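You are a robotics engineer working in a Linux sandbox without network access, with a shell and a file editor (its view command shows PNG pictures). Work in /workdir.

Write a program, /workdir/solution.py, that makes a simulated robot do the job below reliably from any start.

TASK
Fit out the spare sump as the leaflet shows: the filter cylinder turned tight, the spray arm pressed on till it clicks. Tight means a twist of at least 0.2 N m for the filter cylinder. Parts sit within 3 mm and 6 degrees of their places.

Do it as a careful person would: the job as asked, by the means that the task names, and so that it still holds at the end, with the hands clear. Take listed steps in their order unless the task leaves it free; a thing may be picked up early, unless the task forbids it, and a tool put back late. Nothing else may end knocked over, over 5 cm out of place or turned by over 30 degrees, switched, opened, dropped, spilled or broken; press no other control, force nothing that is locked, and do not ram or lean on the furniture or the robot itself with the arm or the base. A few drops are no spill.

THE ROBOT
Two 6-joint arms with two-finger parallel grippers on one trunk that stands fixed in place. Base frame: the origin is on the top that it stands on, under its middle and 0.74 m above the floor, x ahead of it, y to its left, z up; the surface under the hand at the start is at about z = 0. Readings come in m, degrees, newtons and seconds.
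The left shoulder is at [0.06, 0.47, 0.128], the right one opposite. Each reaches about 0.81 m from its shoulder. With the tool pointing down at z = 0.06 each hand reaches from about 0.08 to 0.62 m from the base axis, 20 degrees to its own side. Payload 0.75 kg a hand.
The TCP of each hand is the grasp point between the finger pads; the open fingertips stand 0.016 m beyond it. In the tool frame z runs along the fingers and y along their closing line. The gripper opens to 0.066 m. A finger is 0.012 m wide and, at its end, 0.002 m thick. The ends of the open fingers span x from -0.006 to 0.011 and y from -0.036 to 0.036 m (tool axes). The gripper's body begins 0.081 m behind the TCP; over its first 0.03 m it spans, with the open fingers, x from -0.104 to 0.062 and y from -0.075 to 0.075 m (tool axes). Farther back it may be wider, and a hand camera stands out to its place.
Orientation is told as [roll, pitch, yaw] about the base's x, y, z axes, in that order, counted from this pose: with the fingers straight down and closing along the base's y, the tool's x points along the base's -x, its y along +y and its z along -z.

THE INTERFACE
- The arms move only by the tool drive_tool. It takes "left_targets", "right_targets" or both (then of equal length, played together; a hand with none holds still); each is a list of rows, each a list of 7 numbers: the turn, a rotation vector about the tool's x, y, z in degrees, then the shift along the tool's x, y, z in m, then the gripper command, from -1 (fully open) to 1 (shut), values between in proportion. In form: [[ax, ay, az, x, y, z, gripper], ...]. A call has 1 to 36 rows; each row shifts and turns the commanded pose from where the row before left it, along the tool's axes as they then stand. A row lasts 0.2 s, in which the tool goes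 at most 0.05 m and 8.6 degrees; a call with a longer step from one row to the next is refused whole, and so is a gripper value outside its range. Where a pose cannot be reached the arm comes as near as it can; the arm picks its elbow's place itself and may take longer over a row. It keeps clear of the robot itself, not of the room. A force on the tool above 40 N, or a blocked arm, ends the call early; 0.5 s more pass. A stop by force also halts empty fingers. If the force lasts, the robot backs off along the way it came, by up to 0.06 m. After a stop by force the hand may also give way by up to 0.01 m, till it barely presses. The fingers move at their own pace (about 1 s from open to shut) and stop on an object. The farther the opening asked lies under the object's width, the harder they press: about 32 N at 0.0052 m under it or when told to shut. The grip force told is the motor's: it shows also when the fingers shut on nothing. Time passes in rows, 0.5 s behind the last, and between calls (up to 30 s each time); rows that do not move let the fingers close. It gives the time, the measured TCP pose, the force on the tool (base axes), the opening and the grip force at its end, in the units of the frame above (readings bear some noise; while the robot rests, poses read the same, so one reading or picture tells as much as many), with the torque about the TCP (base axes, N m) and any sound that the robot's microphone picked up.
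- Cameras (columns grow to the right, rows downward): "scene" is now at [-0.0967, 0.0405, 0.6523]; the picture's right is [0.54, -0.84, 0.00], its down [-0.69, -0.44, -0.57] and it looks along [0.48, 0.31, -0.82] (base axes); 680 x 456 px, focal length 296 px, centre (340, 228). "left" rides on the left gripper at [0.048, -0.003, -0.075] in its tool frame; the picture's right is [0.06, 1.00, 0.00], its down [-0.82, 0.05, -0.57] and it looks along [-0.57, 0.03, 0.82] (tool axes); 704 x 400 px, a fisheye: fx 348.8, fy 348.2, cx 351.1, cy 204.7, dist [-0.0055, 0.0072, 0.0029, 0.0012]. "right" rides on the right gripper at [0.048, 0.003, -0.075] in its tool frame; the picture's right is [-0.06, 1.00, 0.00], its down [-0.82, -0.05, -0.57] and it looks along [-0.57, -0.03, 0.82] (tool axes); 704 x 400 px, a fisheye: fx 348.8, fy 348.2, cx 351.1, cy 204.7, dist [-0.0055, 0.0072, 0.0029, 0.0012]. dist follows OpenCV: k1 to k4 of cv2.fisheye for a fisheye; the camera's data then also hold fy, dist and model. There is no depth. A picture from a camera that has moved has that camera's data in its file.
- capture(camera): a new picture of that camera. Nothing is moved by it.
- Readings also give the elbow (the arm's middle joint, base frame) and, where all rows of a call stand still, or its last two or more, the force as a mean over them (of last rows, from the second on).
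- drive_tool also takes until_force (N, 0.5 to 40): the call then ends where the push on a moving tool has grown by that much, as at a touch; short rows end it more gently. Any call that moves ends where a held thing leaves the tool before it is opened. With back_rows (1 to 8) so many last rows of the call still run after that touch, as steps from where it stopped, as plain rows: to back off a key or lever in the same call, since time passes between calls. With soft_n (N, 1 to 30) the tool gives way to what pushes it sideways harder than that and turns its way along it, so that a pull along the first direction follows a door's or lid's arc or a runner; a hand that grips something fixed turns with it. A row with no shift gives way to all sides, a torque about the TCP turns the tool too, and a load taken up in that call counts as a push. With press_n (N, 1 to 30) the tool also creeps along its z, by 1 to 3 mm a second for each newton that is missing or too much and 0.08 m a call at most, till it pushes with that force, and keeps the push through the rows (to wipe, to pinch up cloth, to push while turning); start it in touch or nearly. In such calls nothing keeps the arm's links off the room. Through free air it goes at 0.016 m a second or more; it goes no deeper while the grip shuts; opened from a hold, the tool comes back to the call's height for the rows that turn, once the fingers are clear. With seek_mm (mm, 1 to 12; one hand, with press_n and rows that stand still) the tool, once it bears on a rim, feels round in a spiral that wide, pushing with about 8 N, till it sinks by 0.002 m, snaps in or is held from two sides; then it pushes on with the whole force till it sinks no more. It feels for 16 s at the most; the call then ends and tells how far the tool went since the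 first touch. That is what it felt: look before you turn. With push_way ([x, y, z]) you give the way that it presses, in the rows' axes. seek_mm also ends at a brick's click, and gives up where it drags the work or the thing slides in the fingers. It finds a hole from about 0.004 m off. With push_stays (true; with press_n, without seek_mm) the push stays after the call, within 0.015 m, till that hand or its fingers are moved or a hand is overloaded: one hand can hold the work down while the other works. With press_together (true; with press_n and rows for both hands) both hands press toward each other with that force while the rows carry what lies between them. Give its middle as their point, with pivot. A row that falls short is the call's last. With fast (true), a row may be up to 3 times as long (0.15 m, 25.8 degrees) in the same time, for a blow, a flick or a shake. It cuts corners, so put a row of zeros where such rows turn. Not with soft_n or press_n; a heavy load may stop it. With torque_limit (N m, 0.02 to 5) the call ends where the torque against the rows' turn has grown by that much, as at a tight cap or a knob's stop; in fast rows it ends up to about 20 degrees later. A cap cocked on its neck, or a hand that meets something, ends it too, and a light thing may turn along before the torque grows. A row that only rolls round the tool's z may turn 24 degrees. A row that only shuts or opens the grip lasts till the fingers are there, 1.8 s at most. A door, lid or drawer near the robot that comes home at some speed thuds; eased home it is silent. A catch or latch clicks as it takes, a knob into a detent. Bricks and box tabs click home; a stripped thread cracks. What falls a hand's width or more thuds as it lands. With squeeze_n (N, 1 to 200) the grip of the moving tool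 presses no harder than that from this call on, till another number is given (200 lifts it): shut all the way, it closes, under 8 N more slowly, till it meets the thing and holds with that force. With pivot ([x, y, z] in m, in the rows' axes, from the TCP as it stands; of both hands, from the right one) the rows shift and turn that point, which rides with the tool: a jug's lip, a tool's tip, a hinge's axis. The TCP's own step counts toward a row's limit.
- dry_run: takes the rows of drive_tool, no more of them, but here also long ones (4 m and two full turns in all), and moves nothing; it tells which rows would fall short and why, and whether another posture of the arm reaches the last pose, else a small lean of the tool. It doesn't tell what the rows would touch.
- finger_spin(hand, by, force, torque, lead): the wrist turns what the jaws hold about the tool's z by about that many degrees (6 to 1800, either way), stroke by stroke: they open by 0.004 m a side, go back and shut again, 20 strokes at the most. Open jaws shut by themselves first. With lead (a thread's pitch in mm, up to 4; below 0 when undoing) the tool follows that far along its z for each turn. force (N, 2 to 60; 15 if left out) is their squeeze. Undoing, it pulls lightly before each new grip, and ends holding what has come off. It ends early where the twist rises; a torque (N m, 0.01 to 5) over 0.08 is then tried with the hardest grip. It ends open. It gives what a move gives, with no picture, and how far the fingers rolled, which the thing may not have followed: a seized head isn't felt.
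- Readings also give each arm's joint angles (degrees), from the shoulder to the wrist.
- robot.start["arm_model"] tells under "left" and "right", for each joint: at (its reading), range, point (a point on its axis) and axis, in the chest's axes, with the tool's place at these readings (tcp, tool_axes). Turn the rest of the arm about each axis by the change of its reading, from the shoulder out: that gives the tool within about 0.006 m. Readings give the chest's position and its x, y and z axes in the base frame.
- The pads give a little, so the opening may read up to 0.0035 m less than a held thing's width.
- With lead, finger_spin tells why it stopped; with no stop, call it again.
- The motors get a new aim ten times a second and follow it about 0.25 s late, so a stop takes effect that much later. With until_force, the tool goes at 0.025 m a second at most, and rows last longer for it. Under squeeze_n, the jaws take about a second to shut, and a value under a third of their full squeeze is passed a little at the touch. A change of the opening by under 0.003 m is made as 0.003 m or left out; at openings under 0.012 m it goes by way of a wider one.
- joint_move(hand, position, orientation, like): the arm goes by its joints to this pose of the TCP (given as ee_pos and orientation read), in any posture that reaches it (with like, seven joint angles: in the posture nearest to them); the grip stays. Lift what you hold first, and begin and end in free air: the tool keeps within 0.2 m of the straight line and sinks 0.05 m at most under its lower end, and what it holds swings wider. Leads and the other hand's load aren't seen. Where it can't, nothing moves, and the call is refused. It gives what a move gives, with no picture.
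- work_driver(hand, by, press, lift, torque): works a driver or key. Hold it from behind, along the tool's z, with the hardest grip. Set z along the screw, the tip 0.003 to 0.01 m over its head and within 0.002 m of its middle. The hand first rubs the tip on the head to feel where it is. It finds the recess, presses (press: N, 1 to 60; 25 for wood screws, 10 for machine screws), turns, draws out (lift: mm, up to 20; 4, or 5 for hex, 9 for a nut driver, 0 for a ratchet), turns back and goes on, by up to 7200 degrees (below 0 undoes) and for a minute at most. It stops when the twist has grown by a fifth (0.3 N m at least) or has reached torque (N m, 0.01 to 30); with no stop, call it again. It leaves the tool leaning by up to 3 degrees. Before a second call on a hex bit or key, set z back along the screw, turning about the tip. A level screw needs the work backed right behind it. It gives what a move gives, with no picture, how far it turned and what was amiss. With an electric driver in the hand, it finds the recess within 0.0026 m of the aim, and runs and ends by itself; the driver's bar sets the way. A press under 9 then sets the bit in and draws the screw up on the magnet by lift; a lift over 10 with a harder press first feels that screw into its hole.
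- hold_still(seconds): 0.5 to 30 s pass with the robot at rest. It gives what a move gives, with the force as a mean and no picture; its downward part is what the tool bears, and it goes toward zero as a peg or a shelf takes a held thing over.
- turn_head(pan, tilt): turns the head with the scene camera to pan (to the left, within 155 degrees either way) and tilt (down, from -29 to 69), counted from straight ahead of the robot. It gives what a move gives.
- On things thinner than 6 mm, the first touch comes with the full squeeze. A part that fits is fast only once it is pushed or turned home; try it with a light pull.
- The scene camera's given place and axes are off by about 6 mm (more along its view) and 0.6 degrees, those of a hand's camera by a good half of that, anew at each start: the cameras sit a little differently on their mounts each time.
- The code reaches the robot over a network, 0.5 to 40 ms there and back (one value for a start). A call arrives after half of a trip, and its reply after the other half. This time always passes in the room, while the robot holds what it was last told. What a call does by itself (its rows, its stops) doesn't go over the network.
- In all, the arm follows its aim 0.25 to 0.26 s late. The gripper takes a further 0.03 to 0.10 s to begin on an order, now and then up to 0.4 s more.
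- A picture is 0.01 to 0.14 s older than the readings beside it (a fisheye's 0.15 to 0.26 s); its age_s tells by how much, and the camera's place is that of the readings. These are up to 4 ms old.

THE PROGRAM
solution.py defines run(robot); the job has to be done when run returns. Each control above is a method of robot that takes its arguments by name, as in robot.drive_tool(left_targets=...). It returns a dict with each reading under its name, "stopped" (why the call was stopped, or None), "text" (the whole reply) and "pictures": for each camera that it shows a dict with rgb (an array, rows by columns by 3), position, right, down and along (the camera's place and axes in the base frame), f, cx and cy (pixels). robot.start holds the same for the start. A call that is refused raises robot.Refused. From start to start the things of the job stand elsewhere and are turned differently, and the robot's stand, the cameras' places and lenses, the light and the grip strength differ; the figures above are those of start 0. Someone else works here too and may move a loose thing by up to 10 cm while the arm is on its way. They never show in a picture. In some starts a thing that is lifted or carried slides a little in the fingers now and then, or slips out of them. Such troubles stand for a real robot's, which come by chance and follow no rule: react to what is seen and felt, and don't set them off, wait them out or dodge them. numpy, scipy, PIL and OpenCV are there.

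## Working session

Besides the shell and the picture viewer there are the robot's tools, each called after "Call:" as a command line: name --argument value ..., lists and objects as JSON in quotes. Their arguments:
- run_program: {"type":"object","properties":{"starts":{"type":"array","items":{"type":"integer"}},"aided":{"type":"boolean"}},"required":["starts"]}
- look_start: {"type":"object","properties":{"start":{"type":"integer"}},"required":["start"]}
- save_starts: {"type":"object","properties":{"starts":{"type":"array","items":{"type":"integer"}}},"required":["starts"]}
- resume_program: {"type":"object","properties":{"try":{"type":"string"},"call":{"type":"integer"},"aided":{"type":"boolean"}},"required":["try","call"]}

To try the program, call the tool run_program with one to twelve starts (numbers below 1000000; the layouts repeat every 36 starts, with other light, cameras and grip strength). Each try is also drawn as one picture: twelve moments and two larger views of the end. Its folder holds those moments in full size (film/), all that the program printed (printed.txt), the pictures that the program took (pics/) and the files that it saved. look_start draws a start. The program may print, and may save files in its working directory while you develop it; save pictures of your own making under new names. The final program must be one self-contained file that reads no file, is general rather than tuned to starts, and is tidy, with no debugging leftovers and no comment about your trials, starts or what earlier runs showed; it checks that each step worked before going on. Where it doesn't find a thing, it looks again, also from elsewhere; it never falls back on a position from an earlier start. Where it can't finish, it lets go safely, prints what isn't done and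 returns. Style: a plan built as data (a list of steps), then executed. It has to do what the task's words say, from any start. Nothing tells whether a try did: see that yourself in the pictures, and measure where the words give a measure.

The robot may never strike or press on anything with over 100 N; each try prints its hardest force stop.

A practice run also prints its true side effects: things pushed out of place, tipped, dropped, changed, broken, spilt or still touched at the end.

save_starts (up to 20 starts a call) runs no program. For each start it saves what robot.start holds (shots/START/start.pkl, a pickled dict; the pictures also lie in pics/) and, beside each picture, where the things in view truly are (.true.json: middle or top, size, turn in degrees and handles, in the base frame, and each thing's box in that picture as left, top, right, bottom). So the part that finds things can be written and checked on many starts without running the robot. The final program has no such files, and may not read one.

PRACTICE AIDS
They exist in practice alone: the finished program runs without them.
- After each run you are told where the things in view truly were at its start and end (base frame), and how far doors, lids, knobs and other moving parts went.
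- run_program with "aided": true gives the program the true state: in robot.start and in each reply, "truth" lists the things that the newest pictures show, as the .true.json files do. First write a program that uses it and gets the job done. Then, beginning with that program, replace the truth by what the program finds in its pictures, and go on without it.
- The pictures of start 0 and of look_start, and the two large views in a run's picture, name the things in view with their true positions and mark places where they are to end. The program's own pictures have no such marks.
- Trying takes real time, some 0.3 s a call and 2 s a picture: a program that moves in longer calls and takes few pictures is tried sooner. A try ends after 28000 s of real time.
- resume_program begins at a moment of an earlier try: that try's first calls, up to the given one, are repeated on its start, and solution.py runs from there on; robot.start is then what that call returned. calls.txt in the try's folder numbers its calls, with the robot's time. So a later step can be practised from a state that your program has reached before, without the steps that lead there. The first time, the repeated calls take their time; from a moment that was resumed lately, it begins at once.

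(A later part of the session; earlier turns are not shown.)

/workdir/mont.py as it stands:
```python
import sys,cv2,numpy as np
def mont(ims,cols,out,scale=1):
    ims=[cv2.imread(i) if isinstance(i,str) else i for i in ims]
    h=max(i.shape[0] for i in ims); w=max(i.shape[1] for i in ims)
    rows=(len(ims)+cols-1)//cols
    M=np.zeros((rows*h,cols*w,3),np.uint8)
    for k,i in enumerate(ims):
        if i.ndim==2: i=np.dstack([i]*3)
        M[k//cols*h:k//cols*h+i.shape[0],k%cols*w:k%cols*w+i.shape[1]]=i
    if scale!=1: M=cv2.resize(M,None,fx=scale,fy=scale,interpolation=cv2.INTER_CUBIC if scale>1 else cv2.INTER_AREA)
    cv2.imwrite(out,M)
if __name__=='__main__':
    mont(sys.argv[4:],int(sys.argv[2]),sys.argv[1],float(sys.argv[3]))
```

```bash
cd /workdir && for s in 0 3 6 11; do echo "=== $s"; grep -n -E "^!!|SURVEY|HOLD|INSPECT|SPOT" runs/021_start$s/log.txt | cut -c1-220; done; ls runs/021_start0 | head -30
```

```text
=== 0
2: #5 SURVEY [('leaf', 411, -314, 0), ('leaf', 523, 226, 0), ('sump', 320, 232, -90), ('scre', 368, 440, -42), ('arm', 368, 77, 1), ('cyli', 473, -30, 0), ('bask', 374, -25, -59), ('ring', 470, 157, 0)]
16: #14 HOLD flat filter screen left direct=True w0.0456 z0.013 yaw18 tilt-0 cost0.0 at [364.6 443.8   0. ] z[0. 0.] yaw-42.0
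53:  INSPECT flat filter screen [ 0.2  0.2 72.6] z[-0.1 -0.4] yaw-0.7
55: #68 HOLD filter cylinder left direct=True w0.056 z0.059 yaw150 tilt-20 cost2.3 at [469.9 -26.9   0. ] z[0. 0.] yaw0.0
62:!! Trouble as I try to set the filter cylinder into the bore: the filter cylinder isn't where it was.
67: #79 SURVEY [('leaf', 414, -308, 0), ('leaf', 526, 230, 0), ('sump', 322, 237, -90), ('scre', 322, 237, -90), ('arm', 368, 84, 1), ('cyli', 453, 33, 0), ('bask', 377, -22, -50), ('ring', 474, 160, 0)]
68: #79 HOLD filter cylinder left direct=True w0.056 z0.059 yaw120 tilt-12 cost0.5 at [453.3  33.4   0. ] z[0. 0.] yaw0.0
101:  INSPECT filter cylinder [39.9  0.1 26.8] z[-0.5  0.5] yaw-104.8
144:  INSPECT filter cylinder [40.   0.4 23.4] z[-0.1 -0.2] yaw-0.0
146: #157 HOLD strainer basket left direct=True w0.0106 z0.051 yaw-50 tilt12 cost0.4 at [370.9 -23.    0. ] z[0. 0.] yaw-50.0
179:  INSPECT strainer basket [40.4  0.2 55. ] z[-1.3 -0.2] yaw-180.0
181: #207 HOLD bearing ring left direct=True w0.0365 z0.01 yaw-165 tilt-0 cost0.0 at [468.5 158.8   0. ] z[0. 0.] yaw0.0
214:  INSPECT bearing ring [-39.8   0.5 116.8] z[-0.2 -0.9] yaw14.8
216: #258 HOLD spray arm left direct=True w0.0483 z0.012 yaw161 tilt6 cost0.3 at [362.5  82.8   0. ] z[0. 0.] yaw1.0
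249:  INSPECT spray arm [-40.3   0.2 128. ] z[0.4 0.1] yaw-0.1
277:  INSPECT spray arm [-40.3   0.1 126.9] z[ 0.2 -0.1] yaw-0.2
280:!! The sump is fitted out.
=== 3
2: #5 SURVEY [('leaf', 423, -310, -2), ('leaf', 530, 205, 0), ('sump', 327, 234, -90), ('scre', 384, 452, 174), ('arm', 328, 72, 3), ('cyli', 433, -17, 0), ('bask', 342, -21, -29), ('ring', 357, -157, 0)]
16: #14 HOLD flat filter screen left direct=True w0.0456 z0.013 yaw-66 tilt-0 cost0.0 at [385.2 457.2   0. ] z[0. 0.] yaw174.0
23:!! Trouble as I try to lay the flat filter screen into the sump: the flat filter screen isn't where it was.
28: #24 SURVEY [('leaf', 421, -314, -2), ('leaf', 526, 205, 0), ('sump', 323, 232, -89), ('scre', 340, 492, 174), ('arm', 324, 69, 3), ('cyli', 429, -17, 0), ('bask', 339, -21, -19), ('ring', 353, -160, 0)]
29: #24 HOLD flat filter screen left direct=True w0.0456 z0.013 yaw-81 tilt-0 cost0.0 at [340.2 492.2   0. ] z[0. 0.] yaw174.0
68:  INSPECT flat filter screen [-0.5  0.3 73.9] z[-0.3  0.5] yaw0.5
70: #74 HOLD filter cylinder left direct=True w0.056 z0.059 yaw150 tilt-20 cost1.0 at [435.5 -10.    0. ] z[0. 0.] yaw0.0
102:  INSPECT filter cylinder [39.9  0.  26.2] z[ 0.1 -0.2] yaw-165.1
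163:  INSPECT filter cylinder [39.7  0.6 23. ] z[ 0.3 -0.3] yaw0.0
165: #180 HOLD strainer basket left direct=True w0.0106 z0.051 yaw160 tilt-12 cost0.4 at [345.2 -13.8   0. ] z[0. 0.] yaw-20.0
198:  INSPECT strainer basket [39.8  0.7 55.3] z[0.7 0.4] yaw179.1
200: #221 HOLD bearing ring right direct=False w0.0365 z0.01 yaw0 tilt-0 cost0.1 at [ 359.2 -152.7    0. ] z[0. 0.] yaw0.0
219: SPOT [140.   0.   0.] z[0. 0.] yaw0.0
226: #254 HOLD bearing ring left direct=True w0.0365 z0.01 yaw15 tilt-0 cost0.0 at [141.    0.9   0. ] z[0. 0.] yaw-0.1
261:  INSPECT bearing ring [-39.6  -0.2 116.6] z[-0.1 -0.5] yaw-119.7
263: #302 HOLD spray arm left direct=True w0.0483 z0.012 yaw24 tilt6 cost0.3 at [330.1  76.1   0. ] z[0. 0.] yaw4.0
296:  INSPECT spray arm [-40.4   0.3 128. ] z[ 0.3 -0.3] yaw-180.0
322:  INSPECT spray arm [-40.2   0.1 127.1] z[ 0.1 -0.5] yaw-179.9
325:!! The sump is fitted out.
=== 6
2: #5 SURVEY [('leaf', 528, -49, -2), ('leaf', 545, 645, 2), ('leaf', 425, -604, -2), ('sump', 328, -56, -90), ('scre', 204, 185, -90), ('arm', 296, -244, 6), ('cyli', 456, -140, 0), ('bask', 368, -379, 59), ('ring', 526
16: #14 HOLD flat filter screen left direct=False w0.0456 z0.013 yaw90 tilt-0 cost0.0 at [210.  167.6   0. ] z[0. 0.] yaw-90.0
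25:!! Trouble as I try to lay the flat filter screen into the sump: the flat filter screen isn't where it was.
30: #25 SURVEY [('leaf', 521, -57, -2), ('leaf', 535, 635, 2), ('leaf', 418, -611, -2), ('sump', 322, -63, -88), ('scre', 128, 237, -84), ('arm', 288, -248, 6), ('cyli', 452, -144, 0), ('bask', 363, -388, 59), ('ring', 5
31: #25 HOLD flat filter screen left direct=False w0.0456 z0.013 yaw-39 tilt-0 cost0.0 at [128.  236.6   0. ] z[0. 0.] yaw-84.0
47: SPOT [140. 120.   0.] z[0. 0.] yaw90.0
54: #58 HOLD flat filter screen right direct=True w0.0456 z0.013 yaw-45 tilt-6 cost0.1 at [139.5 118.2   0. ] z[0. 0.] yaw90.0
94:  INSPECT flat filter screen [ 1.2 -0.1 76.6] z[-0.7  2.1] yaw0.1
96: #110 HOLD filter cylinder right direct=True w0.056 z0.059 yaw-180 tilt-0 cost0.0 at [ 466.7 -151.8    0. ] z[0. 0.] yaw0.0
129:  INSPECT filter cylinder [40.4  0.1 25.9] z[-0.3  0.1] yaw-180.0
179:  INSPECT filter cylinder [40.   0.2 23.2] z[-0.1 -0.1] yaw-0.0
181: #193 HOLD strainer basket right direct=True w0.0106 z0.051 yaw-120 tilt-0 cost0.0 at [ 378.  -394.8    0. ] z[0. 0.] yaw60.0
186: #196 HOLD strainer basket right direct=True w0.0106 z0.051 yaw-108 tilt-0 cost0.0 at [ 378.9 -394.2    0. ] z[0. 0.] yaw72.3
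219:  INSPECT strainer basket [40.7  0.5 55. ] z[-0.2 -0.2] yaw-179.6
221: #245 HOLD bearing ring right direct=True w0.0365 z0.01 yaw90 tilt-6 cost0.2 at [ 532.3 -335.7    0. ] z[0. 0.] yaw0.0
254:  INSPECT bearing ring [-39.7   0.1 116. ] z[0.3 0.3] yaw179.8
256: #284 HOLD spray arm right direct=True w0.0483 z0.012 yaw-4 tilt6 cost0.1 at [ 303.3 -254.7    0. ] z[0. 0.] yaw6.0
289:  INSPECT spray arm [-40.6  -0.3 127.9] z[ 0.3 -0. ] yaw179.9
316:  INSPECT spray arm [-40.   -0.2 127. ] z[ 0.2 -0.4] yaw179.9
319:!! The sump is fitted out.
=== 11
2: #5 SURVEY [('leaf', 533, 570, 0), ('leaf', 415, -643, 2), ('sump', 328, -110, -90), ('scre', 341, 88, -60), ('arm', 277, -261, 175), ('cyli', 500, -363, 0), ('bask', 377, -357, -50), ('ring', 265, -368, 0)]
16: #14 HOLD flat filter screen right direct=True w0.0456 z0.013 yaw-135 tilt-20 cost1.4 at [328.9  85.8   0. ] z[0. 0.] yaw-60.0
54:  INSPECT flat filter screen [-1.   0.7 79.7] z[2.5 2.4] yaw3.2
56: #70 HOLD filter cylinder right direct=True w0.056 z0.059 yaw120 tilt-6 cost0.2 at [ 488.9 -363.2    0. ] z[0. 0.] yaw0.0
89:  INSPECT filter cylinder [40.2  0.1 26.2] z[-0.2 -0.3] yaw-75.0
129:  INSPECT filter cylinder [39.9  0.2 23.6] z[ 0.2 -0. ] yaw0.1
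131: #141 HOLD strainer basket right direct=True w0.0106 z0.051 yaw130 tilt-0 cost0.0 at [ 365.6 -358.2    0. ] z[0. 0.] yaw-50.0
138:!! Trouble as I try to set the strainer basket into the cylinder: the strainer basket isn't where it was.
143: #151 SURVEY [('leaf', 526, 563, -2), ('sump', 322, -119, -89), ('scre', 322, -119, -89), ('cyli', 322, -159, -89), ('arm', 273, -269, 175), ('bask', 358, -452, -59), ('ring', 259, -375, 0)]
144: #151 HOLD strainer basket right direct=True w0.0106 z0.051 yaw-60 tilt6 cost0.3 at [ 358.2 -452.     0. ] z[0. 0.] yaw-60.0
177:  INSPECT strainer basket [40.3  0.5 55.2] z[0.1 0.2] yaw-179.8
179: #192 HOLD bearing ring right direct=True w0.0365 z0.01 yaw-60 tilt6 cost0.2 at [ 253.2 -368.2    0. ] z[0. 0.] yaw0.0
212:  INSPECT bearing ring [-40.2   0.2 116.9] z[0.3 0. ] yaw44.9
214: #232 HOLD spray arm right direct=True w0.0483 z0.012 yaw15 tilt6 cost0.4 at [ 267.3 -262.8    0. ] z[0. 0.] yaw175.0
247:  INSPECT spray arm [-40.3  -0.1 128.4] z[ 0.  -0.1] yaw179.6
273:  INSPECT spray arm [-40.1  -0.1 127.2] z[ 0.  -0.1] yaw179.8
276:!! The sump is fitted out.
calls.txt
d000.jpg
d001.jpg
d002.jpg
d003.jpg
d004.jpg
d005.jpg
d006.jpg
d007.jpg
d008.jpg
d009.jpg
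d010.jpg
d011.jpg
d012.jpg
d013.jpg
d014.jpg
d015.jpg
d016.jpg
d017.jpg
d018.jpg
d019.jpg
d020.jpg
d021.jpg
d022.jpg
d023.jpg
d024.jpg
d025.jpg
d026.jpg
d027.jpg
d028.jpg
```

```bash
cd /workdir && sed -n 16,92p runs/021_start11/log.txt | grep -v "^      ->" | cut -c1-200; echo; sed -n 66,96p runs/021_start6/log.txt | grep -v "^      ->" | cut -c1-200
```

```text
 #14 HOLD flat filter screen right direct=True w0.0456 z0.013 yaw-135 tilt-20 cost1.4 at [328.9  85.8   0. ] z[0. 0.] yaw-60.0
  #14 route right n47 to [281.  92. 113.] worst 0.0
     arrived [ 0.7  0.9 -5.9 -0.7  0.1 -0.3]
    d3 #18 r screen 0.97 n215 [-0.2  1.2  0.9  0.1  0.1 -1.9]  T([0.33, 0.088, 0.011], -62.0, 0)
== #18 23s take flat filter screen
    d4 #21 r screen 0.88 n188 [-0.3  0.2  0.8  0.   0.2  0.1]  T([0.33, 0.088, 0.011], -62.0, 0)
    d5 #24 r screen 0.89 n174 [-0.1 -0.5  0.4 -0.   0.1  0.1]  T([0.33, 0.088, 0.011], -62.0, 0)
   #25 settle(1) [ 0.2  0.2  0.1  0.1  0.  -0.1]
   #29 settle(2) [ 0.9  0.2  0.2  0.2 -0.1 -0. ]
   #30 open 0.0 0.0446 F [-3.2 -7.7 -0.2] [ 0.05 -0.15 -0.08] [302.5 124.6  19.7] z[14.1 13.6] yaw43.8
    d6 #32 r screen 0.97 n143 [-0.1  0.2  0.2 -0.1  0.1  0.2]  T([0.331, 0.088, 0.011], -62.0, 0)
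== #33 24s set_in
  #33 route right n36 to [313. -72. 189.] worst 0.4
     arrived [-3.8 -1.9  2.2  0.5  0.4 -0.2]
    d7 #36 r screen 0.86 n130 [-0.2 -0.1  0.   0.1 -0.1 -0.2]  T([0.316, -0.117, 0.18], -91.0, 1)
    load slide [-0.2  0.  -0.1  0.   0.2  0.2] gap 0.0446
    d8 #36 sump 1.00 n40 [-0.3  0.9  0.5  0.1  0.  -0. ] 
    d9 #39 r screen 0.85 n129 [-0.2 -0.   0.   0.1 -0.2 -0.2]  T([0.321, -0.113, 0.167], -90.0, 1)
    load slide [-0.2 -0.  -0.1 -0.1  0.2  0.2] gap 0.0446
    d10 #39 sump 0.44 n22 [-1.7  0.6  1.3 -0.1 -0.1  0.1] 
   #40 settle(1) [ 0.7 -0.1  0.9  0.1 -0.1 -0.1]
   #51 lower 171>108 False 129:1 122:0 117:0 111:2 107:1 F [-1.4  0.4  0.7] off [0.5 0.4] foot 87.8  T([0.321, -0.115, 0.097], -90.0, 0)
    d11 #53 r screen 0.86 n106 [-0.2  0.  -0.   0.  -0.1 -0.4]  T([0.321, -0.115, 0.097], -90.0, 0)
    load slide [-0.1 -0.1 -0.  -0.1  0.1  0.3] gap 0.0446
    d12 #53 sump 0.88 n57 [-0.8  0.5  0.7  0.   0.2  0.1] 
   #59 settle(6) [ 0.2  0.5 -0.3  0.1 -0.1  0.2]
   #64 lower 104>94 False 103:1 99:0 98:1 95:1 93:1 F [-0.9  1.1  1.4] off [-0.7  0.2] foot 73.8  T([0.32, -0.115, 0.084], -90.0, 0)
   #65 lower 93>84 True 92:5 F [-1.5 -1.1  5.4] off [ 0.8 -0.4] foot 72.5  T([0.321, -0.115, 0.083], -90.0, 0)
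   #67 open 0.0566 0.0566 F [-0.2  0.4 -1.8] [ 0.05 -0.03 -0.04] [312.1 -72.2  92.4] z[19.1  5.3] yaw15.5
    d13 #70 sump 0.80 n112 [ 0.1  0.8  0.4  0.1 -0.1  0.1] 
    d14 #70 r screen 0.68 n126 [0.8 1.5 7.1 2.7 2.2 3.3]  T([0.32, -0.116, 0.083], -90.0, 0)
  INSPECT flat filter screen [-1.   0.7 79.7] z[2.5 2.4] yaw3.2
== #70 27s fit filter cylinder
 #70 HOLD filter cylinder right direct=True w0.056 z0.059 yaw120 tilt-6 cost0.2 at [ 488.9 -363.2    0. ] z[0. 0.] yaw0.0
  #70 route right n22 to [ 482. -351.  166.] worst 0.0
     arrived [ 3.2  0.8 -1.6  0.8  0.4 -0.4]
    d15 #73 cylinder 0.94 n173 [-0.6  0.5 -0.2 -0.2 -0.1 -0.4]  T([0.499, -0.37, 0.034], -99.0, 0)
== #73 30s take filter cylinder
    d16 #76 cylinder 0.95 n172 [-0.2  0.4 -0.6  0.1  0.   2.3]  T([0.499, -0.37, 0.034], -99.0, 0)
    d17 #79 cylinder 0.97 n173 [-0.3  0.3 -1.2  0.  -0.   2.5]  T([0.499, -0.37, 0.034], -99.0, 0)
   #80 settle(1) [-0.4 -0.3 -0.9 -0.1  0.2  0. ]
   #82 settle(0) [-0.2 -1.2 -0.2  0.  -0.4  0.1]
   #83 open 0.0 0.0568 F [-0.3  0.4  3.5] [-0.04 -0.07  0.01] [ 495.6 -365.4   64.7] z[ 3.3 -5.1] yaw-60.3
    d18 #85 cylinder 0.89 n92 [ 0.3  0.6 -0.4 -0.  -0.2 -1.9]  T([0.498, -0.371, 0.034], -100.0, 0)
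== #86 31s set_in
  #86 route right n47 to [ 318. -153.  170.] worst 0.1
     arrived [-2.9 -0.3  0.4 -0.6 -1.   0.5]
    d19 #90 cylinder 0.95 n149 [ 0.   0.3  0.7 -0.1 -0.1  0. ]  T([0.317, -0.155, 0.138], 96.0, 1)
    load slide [ 0.3  0.2 -0.6 -0.1 -0.1 -0. ] gap 0.0568
    d20 #90 sump 0.74 n73 [0.4 0.4 0.3 0.2 0.  0.2] 
    d21 #93 cylinder 0.96 n150 [-0.   0.3  0.5  0.1 -0.1  0. ]  T([0.322, -0.156, 0.123], 96.0, 0)
    load slide [ 0.3  0.2 -0.5 -0.1 -0.  -0.1] gap 0.0568
    d22 #93 sump 0.83 n63 [-0.1  0.2 -0.2  0.2 -0.1  0.1] 
   #94 settle(1) [0.1 0.5 1.4 0.2 0.1 0. ]
   #98 lower 147>136 False 144:1 142:1 138:1 133:0 F [1.8 1.1 0.5] off [-0.   0.6] foot 67.5  T([0.32, -0.154, 0.102], 96.0, 1)
   #110 lower 133>82 True 105:1 101:2 97:1 93:1 92:12 F [ 0.8  0.  11.6] off [-0.2  0.2] foot 26.0  T([0.32, -0.155, 0.061], 95.0, 0)
   #112 open 0.066 0.066 F [ 1.7  1.2 -0.5] [-0.05  0.01  0.06] [ 318.7 -152.8   92.1] z[-3.9  4.6] yaw134.9
    d23 #115 sump 1.00 n64 [ 0.1 -0.1  0.   0.   0.  -0. ] 
    d24 #115 cylinder 0.96 n175 [ 0.2 -0.3  0.1 -0.2 -0.3 -0. ]  T([0.32, -0.155, 0.061], 94.0, 0)
  INSPECT filter cylinder [40.2  0.1 26.2] z[-0.2 -0.3] yaw-75.0
== #115 33s tighten
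 STROKE [-120. -135. -150. -165. -180.  165.  150.  135.]
  #115 route right n38 to [ 316. -151.  133.] worst 0.0

   #70 settle(1) [ 0.1 -0.1 -1.3  0.   0.1  0.2]
   #72 settle(0) [-0.3 -0.4 -1.3 -0.4 -0.2  0.2]
   #73 open 0.0 0.0447 F [-0.5 -3.4  3.7] [ 0.05 -0.11  0.04] [154.5  72.   19.1] z[-4.4  3.6] yaw138.1
    d13 #75 r screen 0.93 n118 [-0.8 -0.3  0.  -0.1  0.  -0.2]  T([0.135, 0.117, 0.011], 92.0, 0)
== #76 53s set_in
  #76 route right n52 to [332. -28. 188.] worst 0.0
     arrived [-0.5 -2.2  2.7  0.6  0.6 -0.1]
    d14 #80 r screen 0.86 n110 [ 0.2  0.  -0.   0.   0.2  0.4]  T([0.318, -0.066, 0.183], -90.0, 1)
    load slide [ 0.1 -0.2  0.  -0.1 -0.1 -0.4] gap 0.0445
    d15 #80 sump 1.00 n37 [ 1.6 -0.6 -0.7 -0.1 -0.1  0. ] 
    d16 #83 r screen 0.88 n110 [ 0.4  0.  -0.1  0.   0.3  0.7]  T([0.32, -0.064, 0.163], -90.0, 0)
    load slide [ 0.2 -0.3  0.1 -0.1 -0.2 -0.7] gap 0.0445
    d17 #83 sump 0.50 n18 [ 0.8  0.8  0.6 -0.1  0.   0. ] 
   #84 settle(1) [-0.5  0.8  0.1 -0.1  0.  -0.4]
   #95 lower 169>107 False 131:1 124:-1 119:1 113:1 103:0 F [2.3 1.7 0.3] off [-0.5  0.1] foot 84.9  T([0.319, -0.066, 0.096], -91.0, 0)
    d18 #97 r screen 0.77 n56 [ 0.  0.  0.  0. -0. -0.]  T([0.319, -0.066, 0.095], -91.0, 0)
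    load slide [ 0. -0. -0.  0. -0.  0.] gap 0.0445
    d19 #97 sump 0.79 n45 [-0.7  1.  -1.1  0.3  0.4 -0.1] 
   #99 settle(2) [-0.1  0.   0.1  0.   0.1 -0. ]
   #104 lower 102>92 False 100:-1 99:1 97:0 94:-1 91:1 F [1.1 2.1 0.9] off [0.9 0.1] foot 72.5  T([0.32, -0.065, 0.083], -91.0, 1)
   #105 lower 91>81 True 90:6 F [1.5 3.2 5.8] off [1.  0.4] foot 71.6  T([0.32, -0.065, 0.083], -91.0, 0)
   #107 open 0.056499999999999995 0.0568 F [-0.5 -0.7 -2.6] [0.09 0.   0.01] [334.2 -28.3  91.7] z[ 4.  -3.4] yaw-44.7
    d20 #110 sump 0.98 n107 [ 0.4 -0.2 -0.8 -0.1 -0.1 -0.1] 
    d21 #110 r screen 0.51 n70 [ 0.1 -1.3  4.1 -0.9  2.1 -0. ]  T([0.32, -0.065, 0.083], -91.0, 0)
  INSPECT flat filter screen [ 1.2 -0.1 76.6] z[-0.7  2.1] yaw0.1
== #110 56s fit filter cylinder
 #110 HOLD filter cylinder right direct=True w0.056 z0.059 yaw-180 tilt-0 cost0.0 at [ 466.7 -151.8    0. ] z[0. 0.] yaw0.0
```

```bash
cd /workdir && cat sd.py zoomfit.py fitsio.py core.py | head -90; python3 - <<'E'
import cv2,numpy as np
a=[cv2.imread(f) for f in ('runs/021_start11/d014.jpg','runs/021_start6/d021.jpg','runs/021_start0/d013.jpg','runs/021_start3/d015.jpg')]
cv2.imwrite('v/a.png',np.vstack([np.hstack(a[:2]),np.hstack(a[2:])]))
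E
```

```text
import sys,glob
from mont import mont
d=sorted(glob.glob(f'runs/{sys.argv[1]}*'))[0]
import os
fs=[f'{d}/d{i:03d}.jpg' for i in eval(sys.argv[2])]
mont([f for f in fs if os.path.exists(f)],int(sys.argv[3]),'v/a.png',float(sys.argv[4]))
# zoomfit.py shape-substring "run:idx run:idx ..." cols size
from fitsio import *
import sys
cache={}
def get(r):
    if r not in cache: cache[r]=load(r)
    return cache[r]
def tile(v,sh,p,ot,size=350,dots=True):
    px=v.project(carry(p,sh.corners)); c=(px.min(0)+px.max(0))/2; h=(px.max(0)-px.min(0)).max()/2*1.15
    s=size/(2*h); M=np.array([[s,0,size/2-s*c[0]],[0,s,size/2-s*c[1]]])
    g=110/np.percentile(v.rgb.mean(2),70)*1.3
    im=cv2.warpAffine(np.clip((v.rgb[:,:,::-1]*g/255)**.7*255,0,255).astype(np.uint8),M,(size,size),flags=cv2.INTER_CUBIC)
    e,q,n=v.shown_edges(sh,p,ot); q=q[v.usable[v.index(q)]]
    if dots:
        for u in q@M[:,:2].T+M[:,2]: cv2.circle(im,tuple((u*4).astype(int).tolist()),4,(0,255,0),-1,cv2.LINE_AA,2)
    return im
if __name__=='__main__':
    ims=[]
    for it in sys.argv[1].split():
        r,i=it.split(':'); tag,v,items=get(r)[int(i)]; sh,p,ot=items[0]
        im=tile(v,sh,p,ot,int(sys.argv[3])); cv2.putText(im,it,(3,14),0,.5,(0,255,255),1); ims.append(im)
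    n=int(sys.argv[2])
    while len(ims)%n: ims.append(ims[0]*0)
    cv2.imwrite('v/a.png',np.vstack([np.hstack(ims[i:i+n]) for i in range(0,len(ims),n)]))
from core import *
SH={s.name:s for s in (SUMP,SCREEN,CYLINDER,BASKET,RING,SPRAY_ARM,LEAFLET)}
def load(run):
    out=[]
    for tag,rgb,cam,f,c,fe,us,items,*rest in pickle.load(open(sorted(glob.glob(f'runs/{run}*'))[0]+'/fits.pkl','rb')):
        v=View(dict(rgb=rgb,right=cam[:3,0],down=cam[:3,1],along=cam[:3,2],position=cam[:3,3],f=f[0],fy=f[1],cx=c[0]+.5,cy=c[1]+.5,dist=fe,model='fisheye' if fe is not None else None))
        v.usable=np.unpackbits(us)[:v.usable.size].reshape(v.usable.shape).astype(bool)
        out.append((tag,v,[(SH[n],p,[(SH.get(o,LEAFLET),q) for o,q in ot]) for n,p,ot in items]))
    return out
import glob,pickle
exec(''.join(open(f).read() for f in sorted(glob.glob('/workdir/src/[a-y]*.py'))))
```

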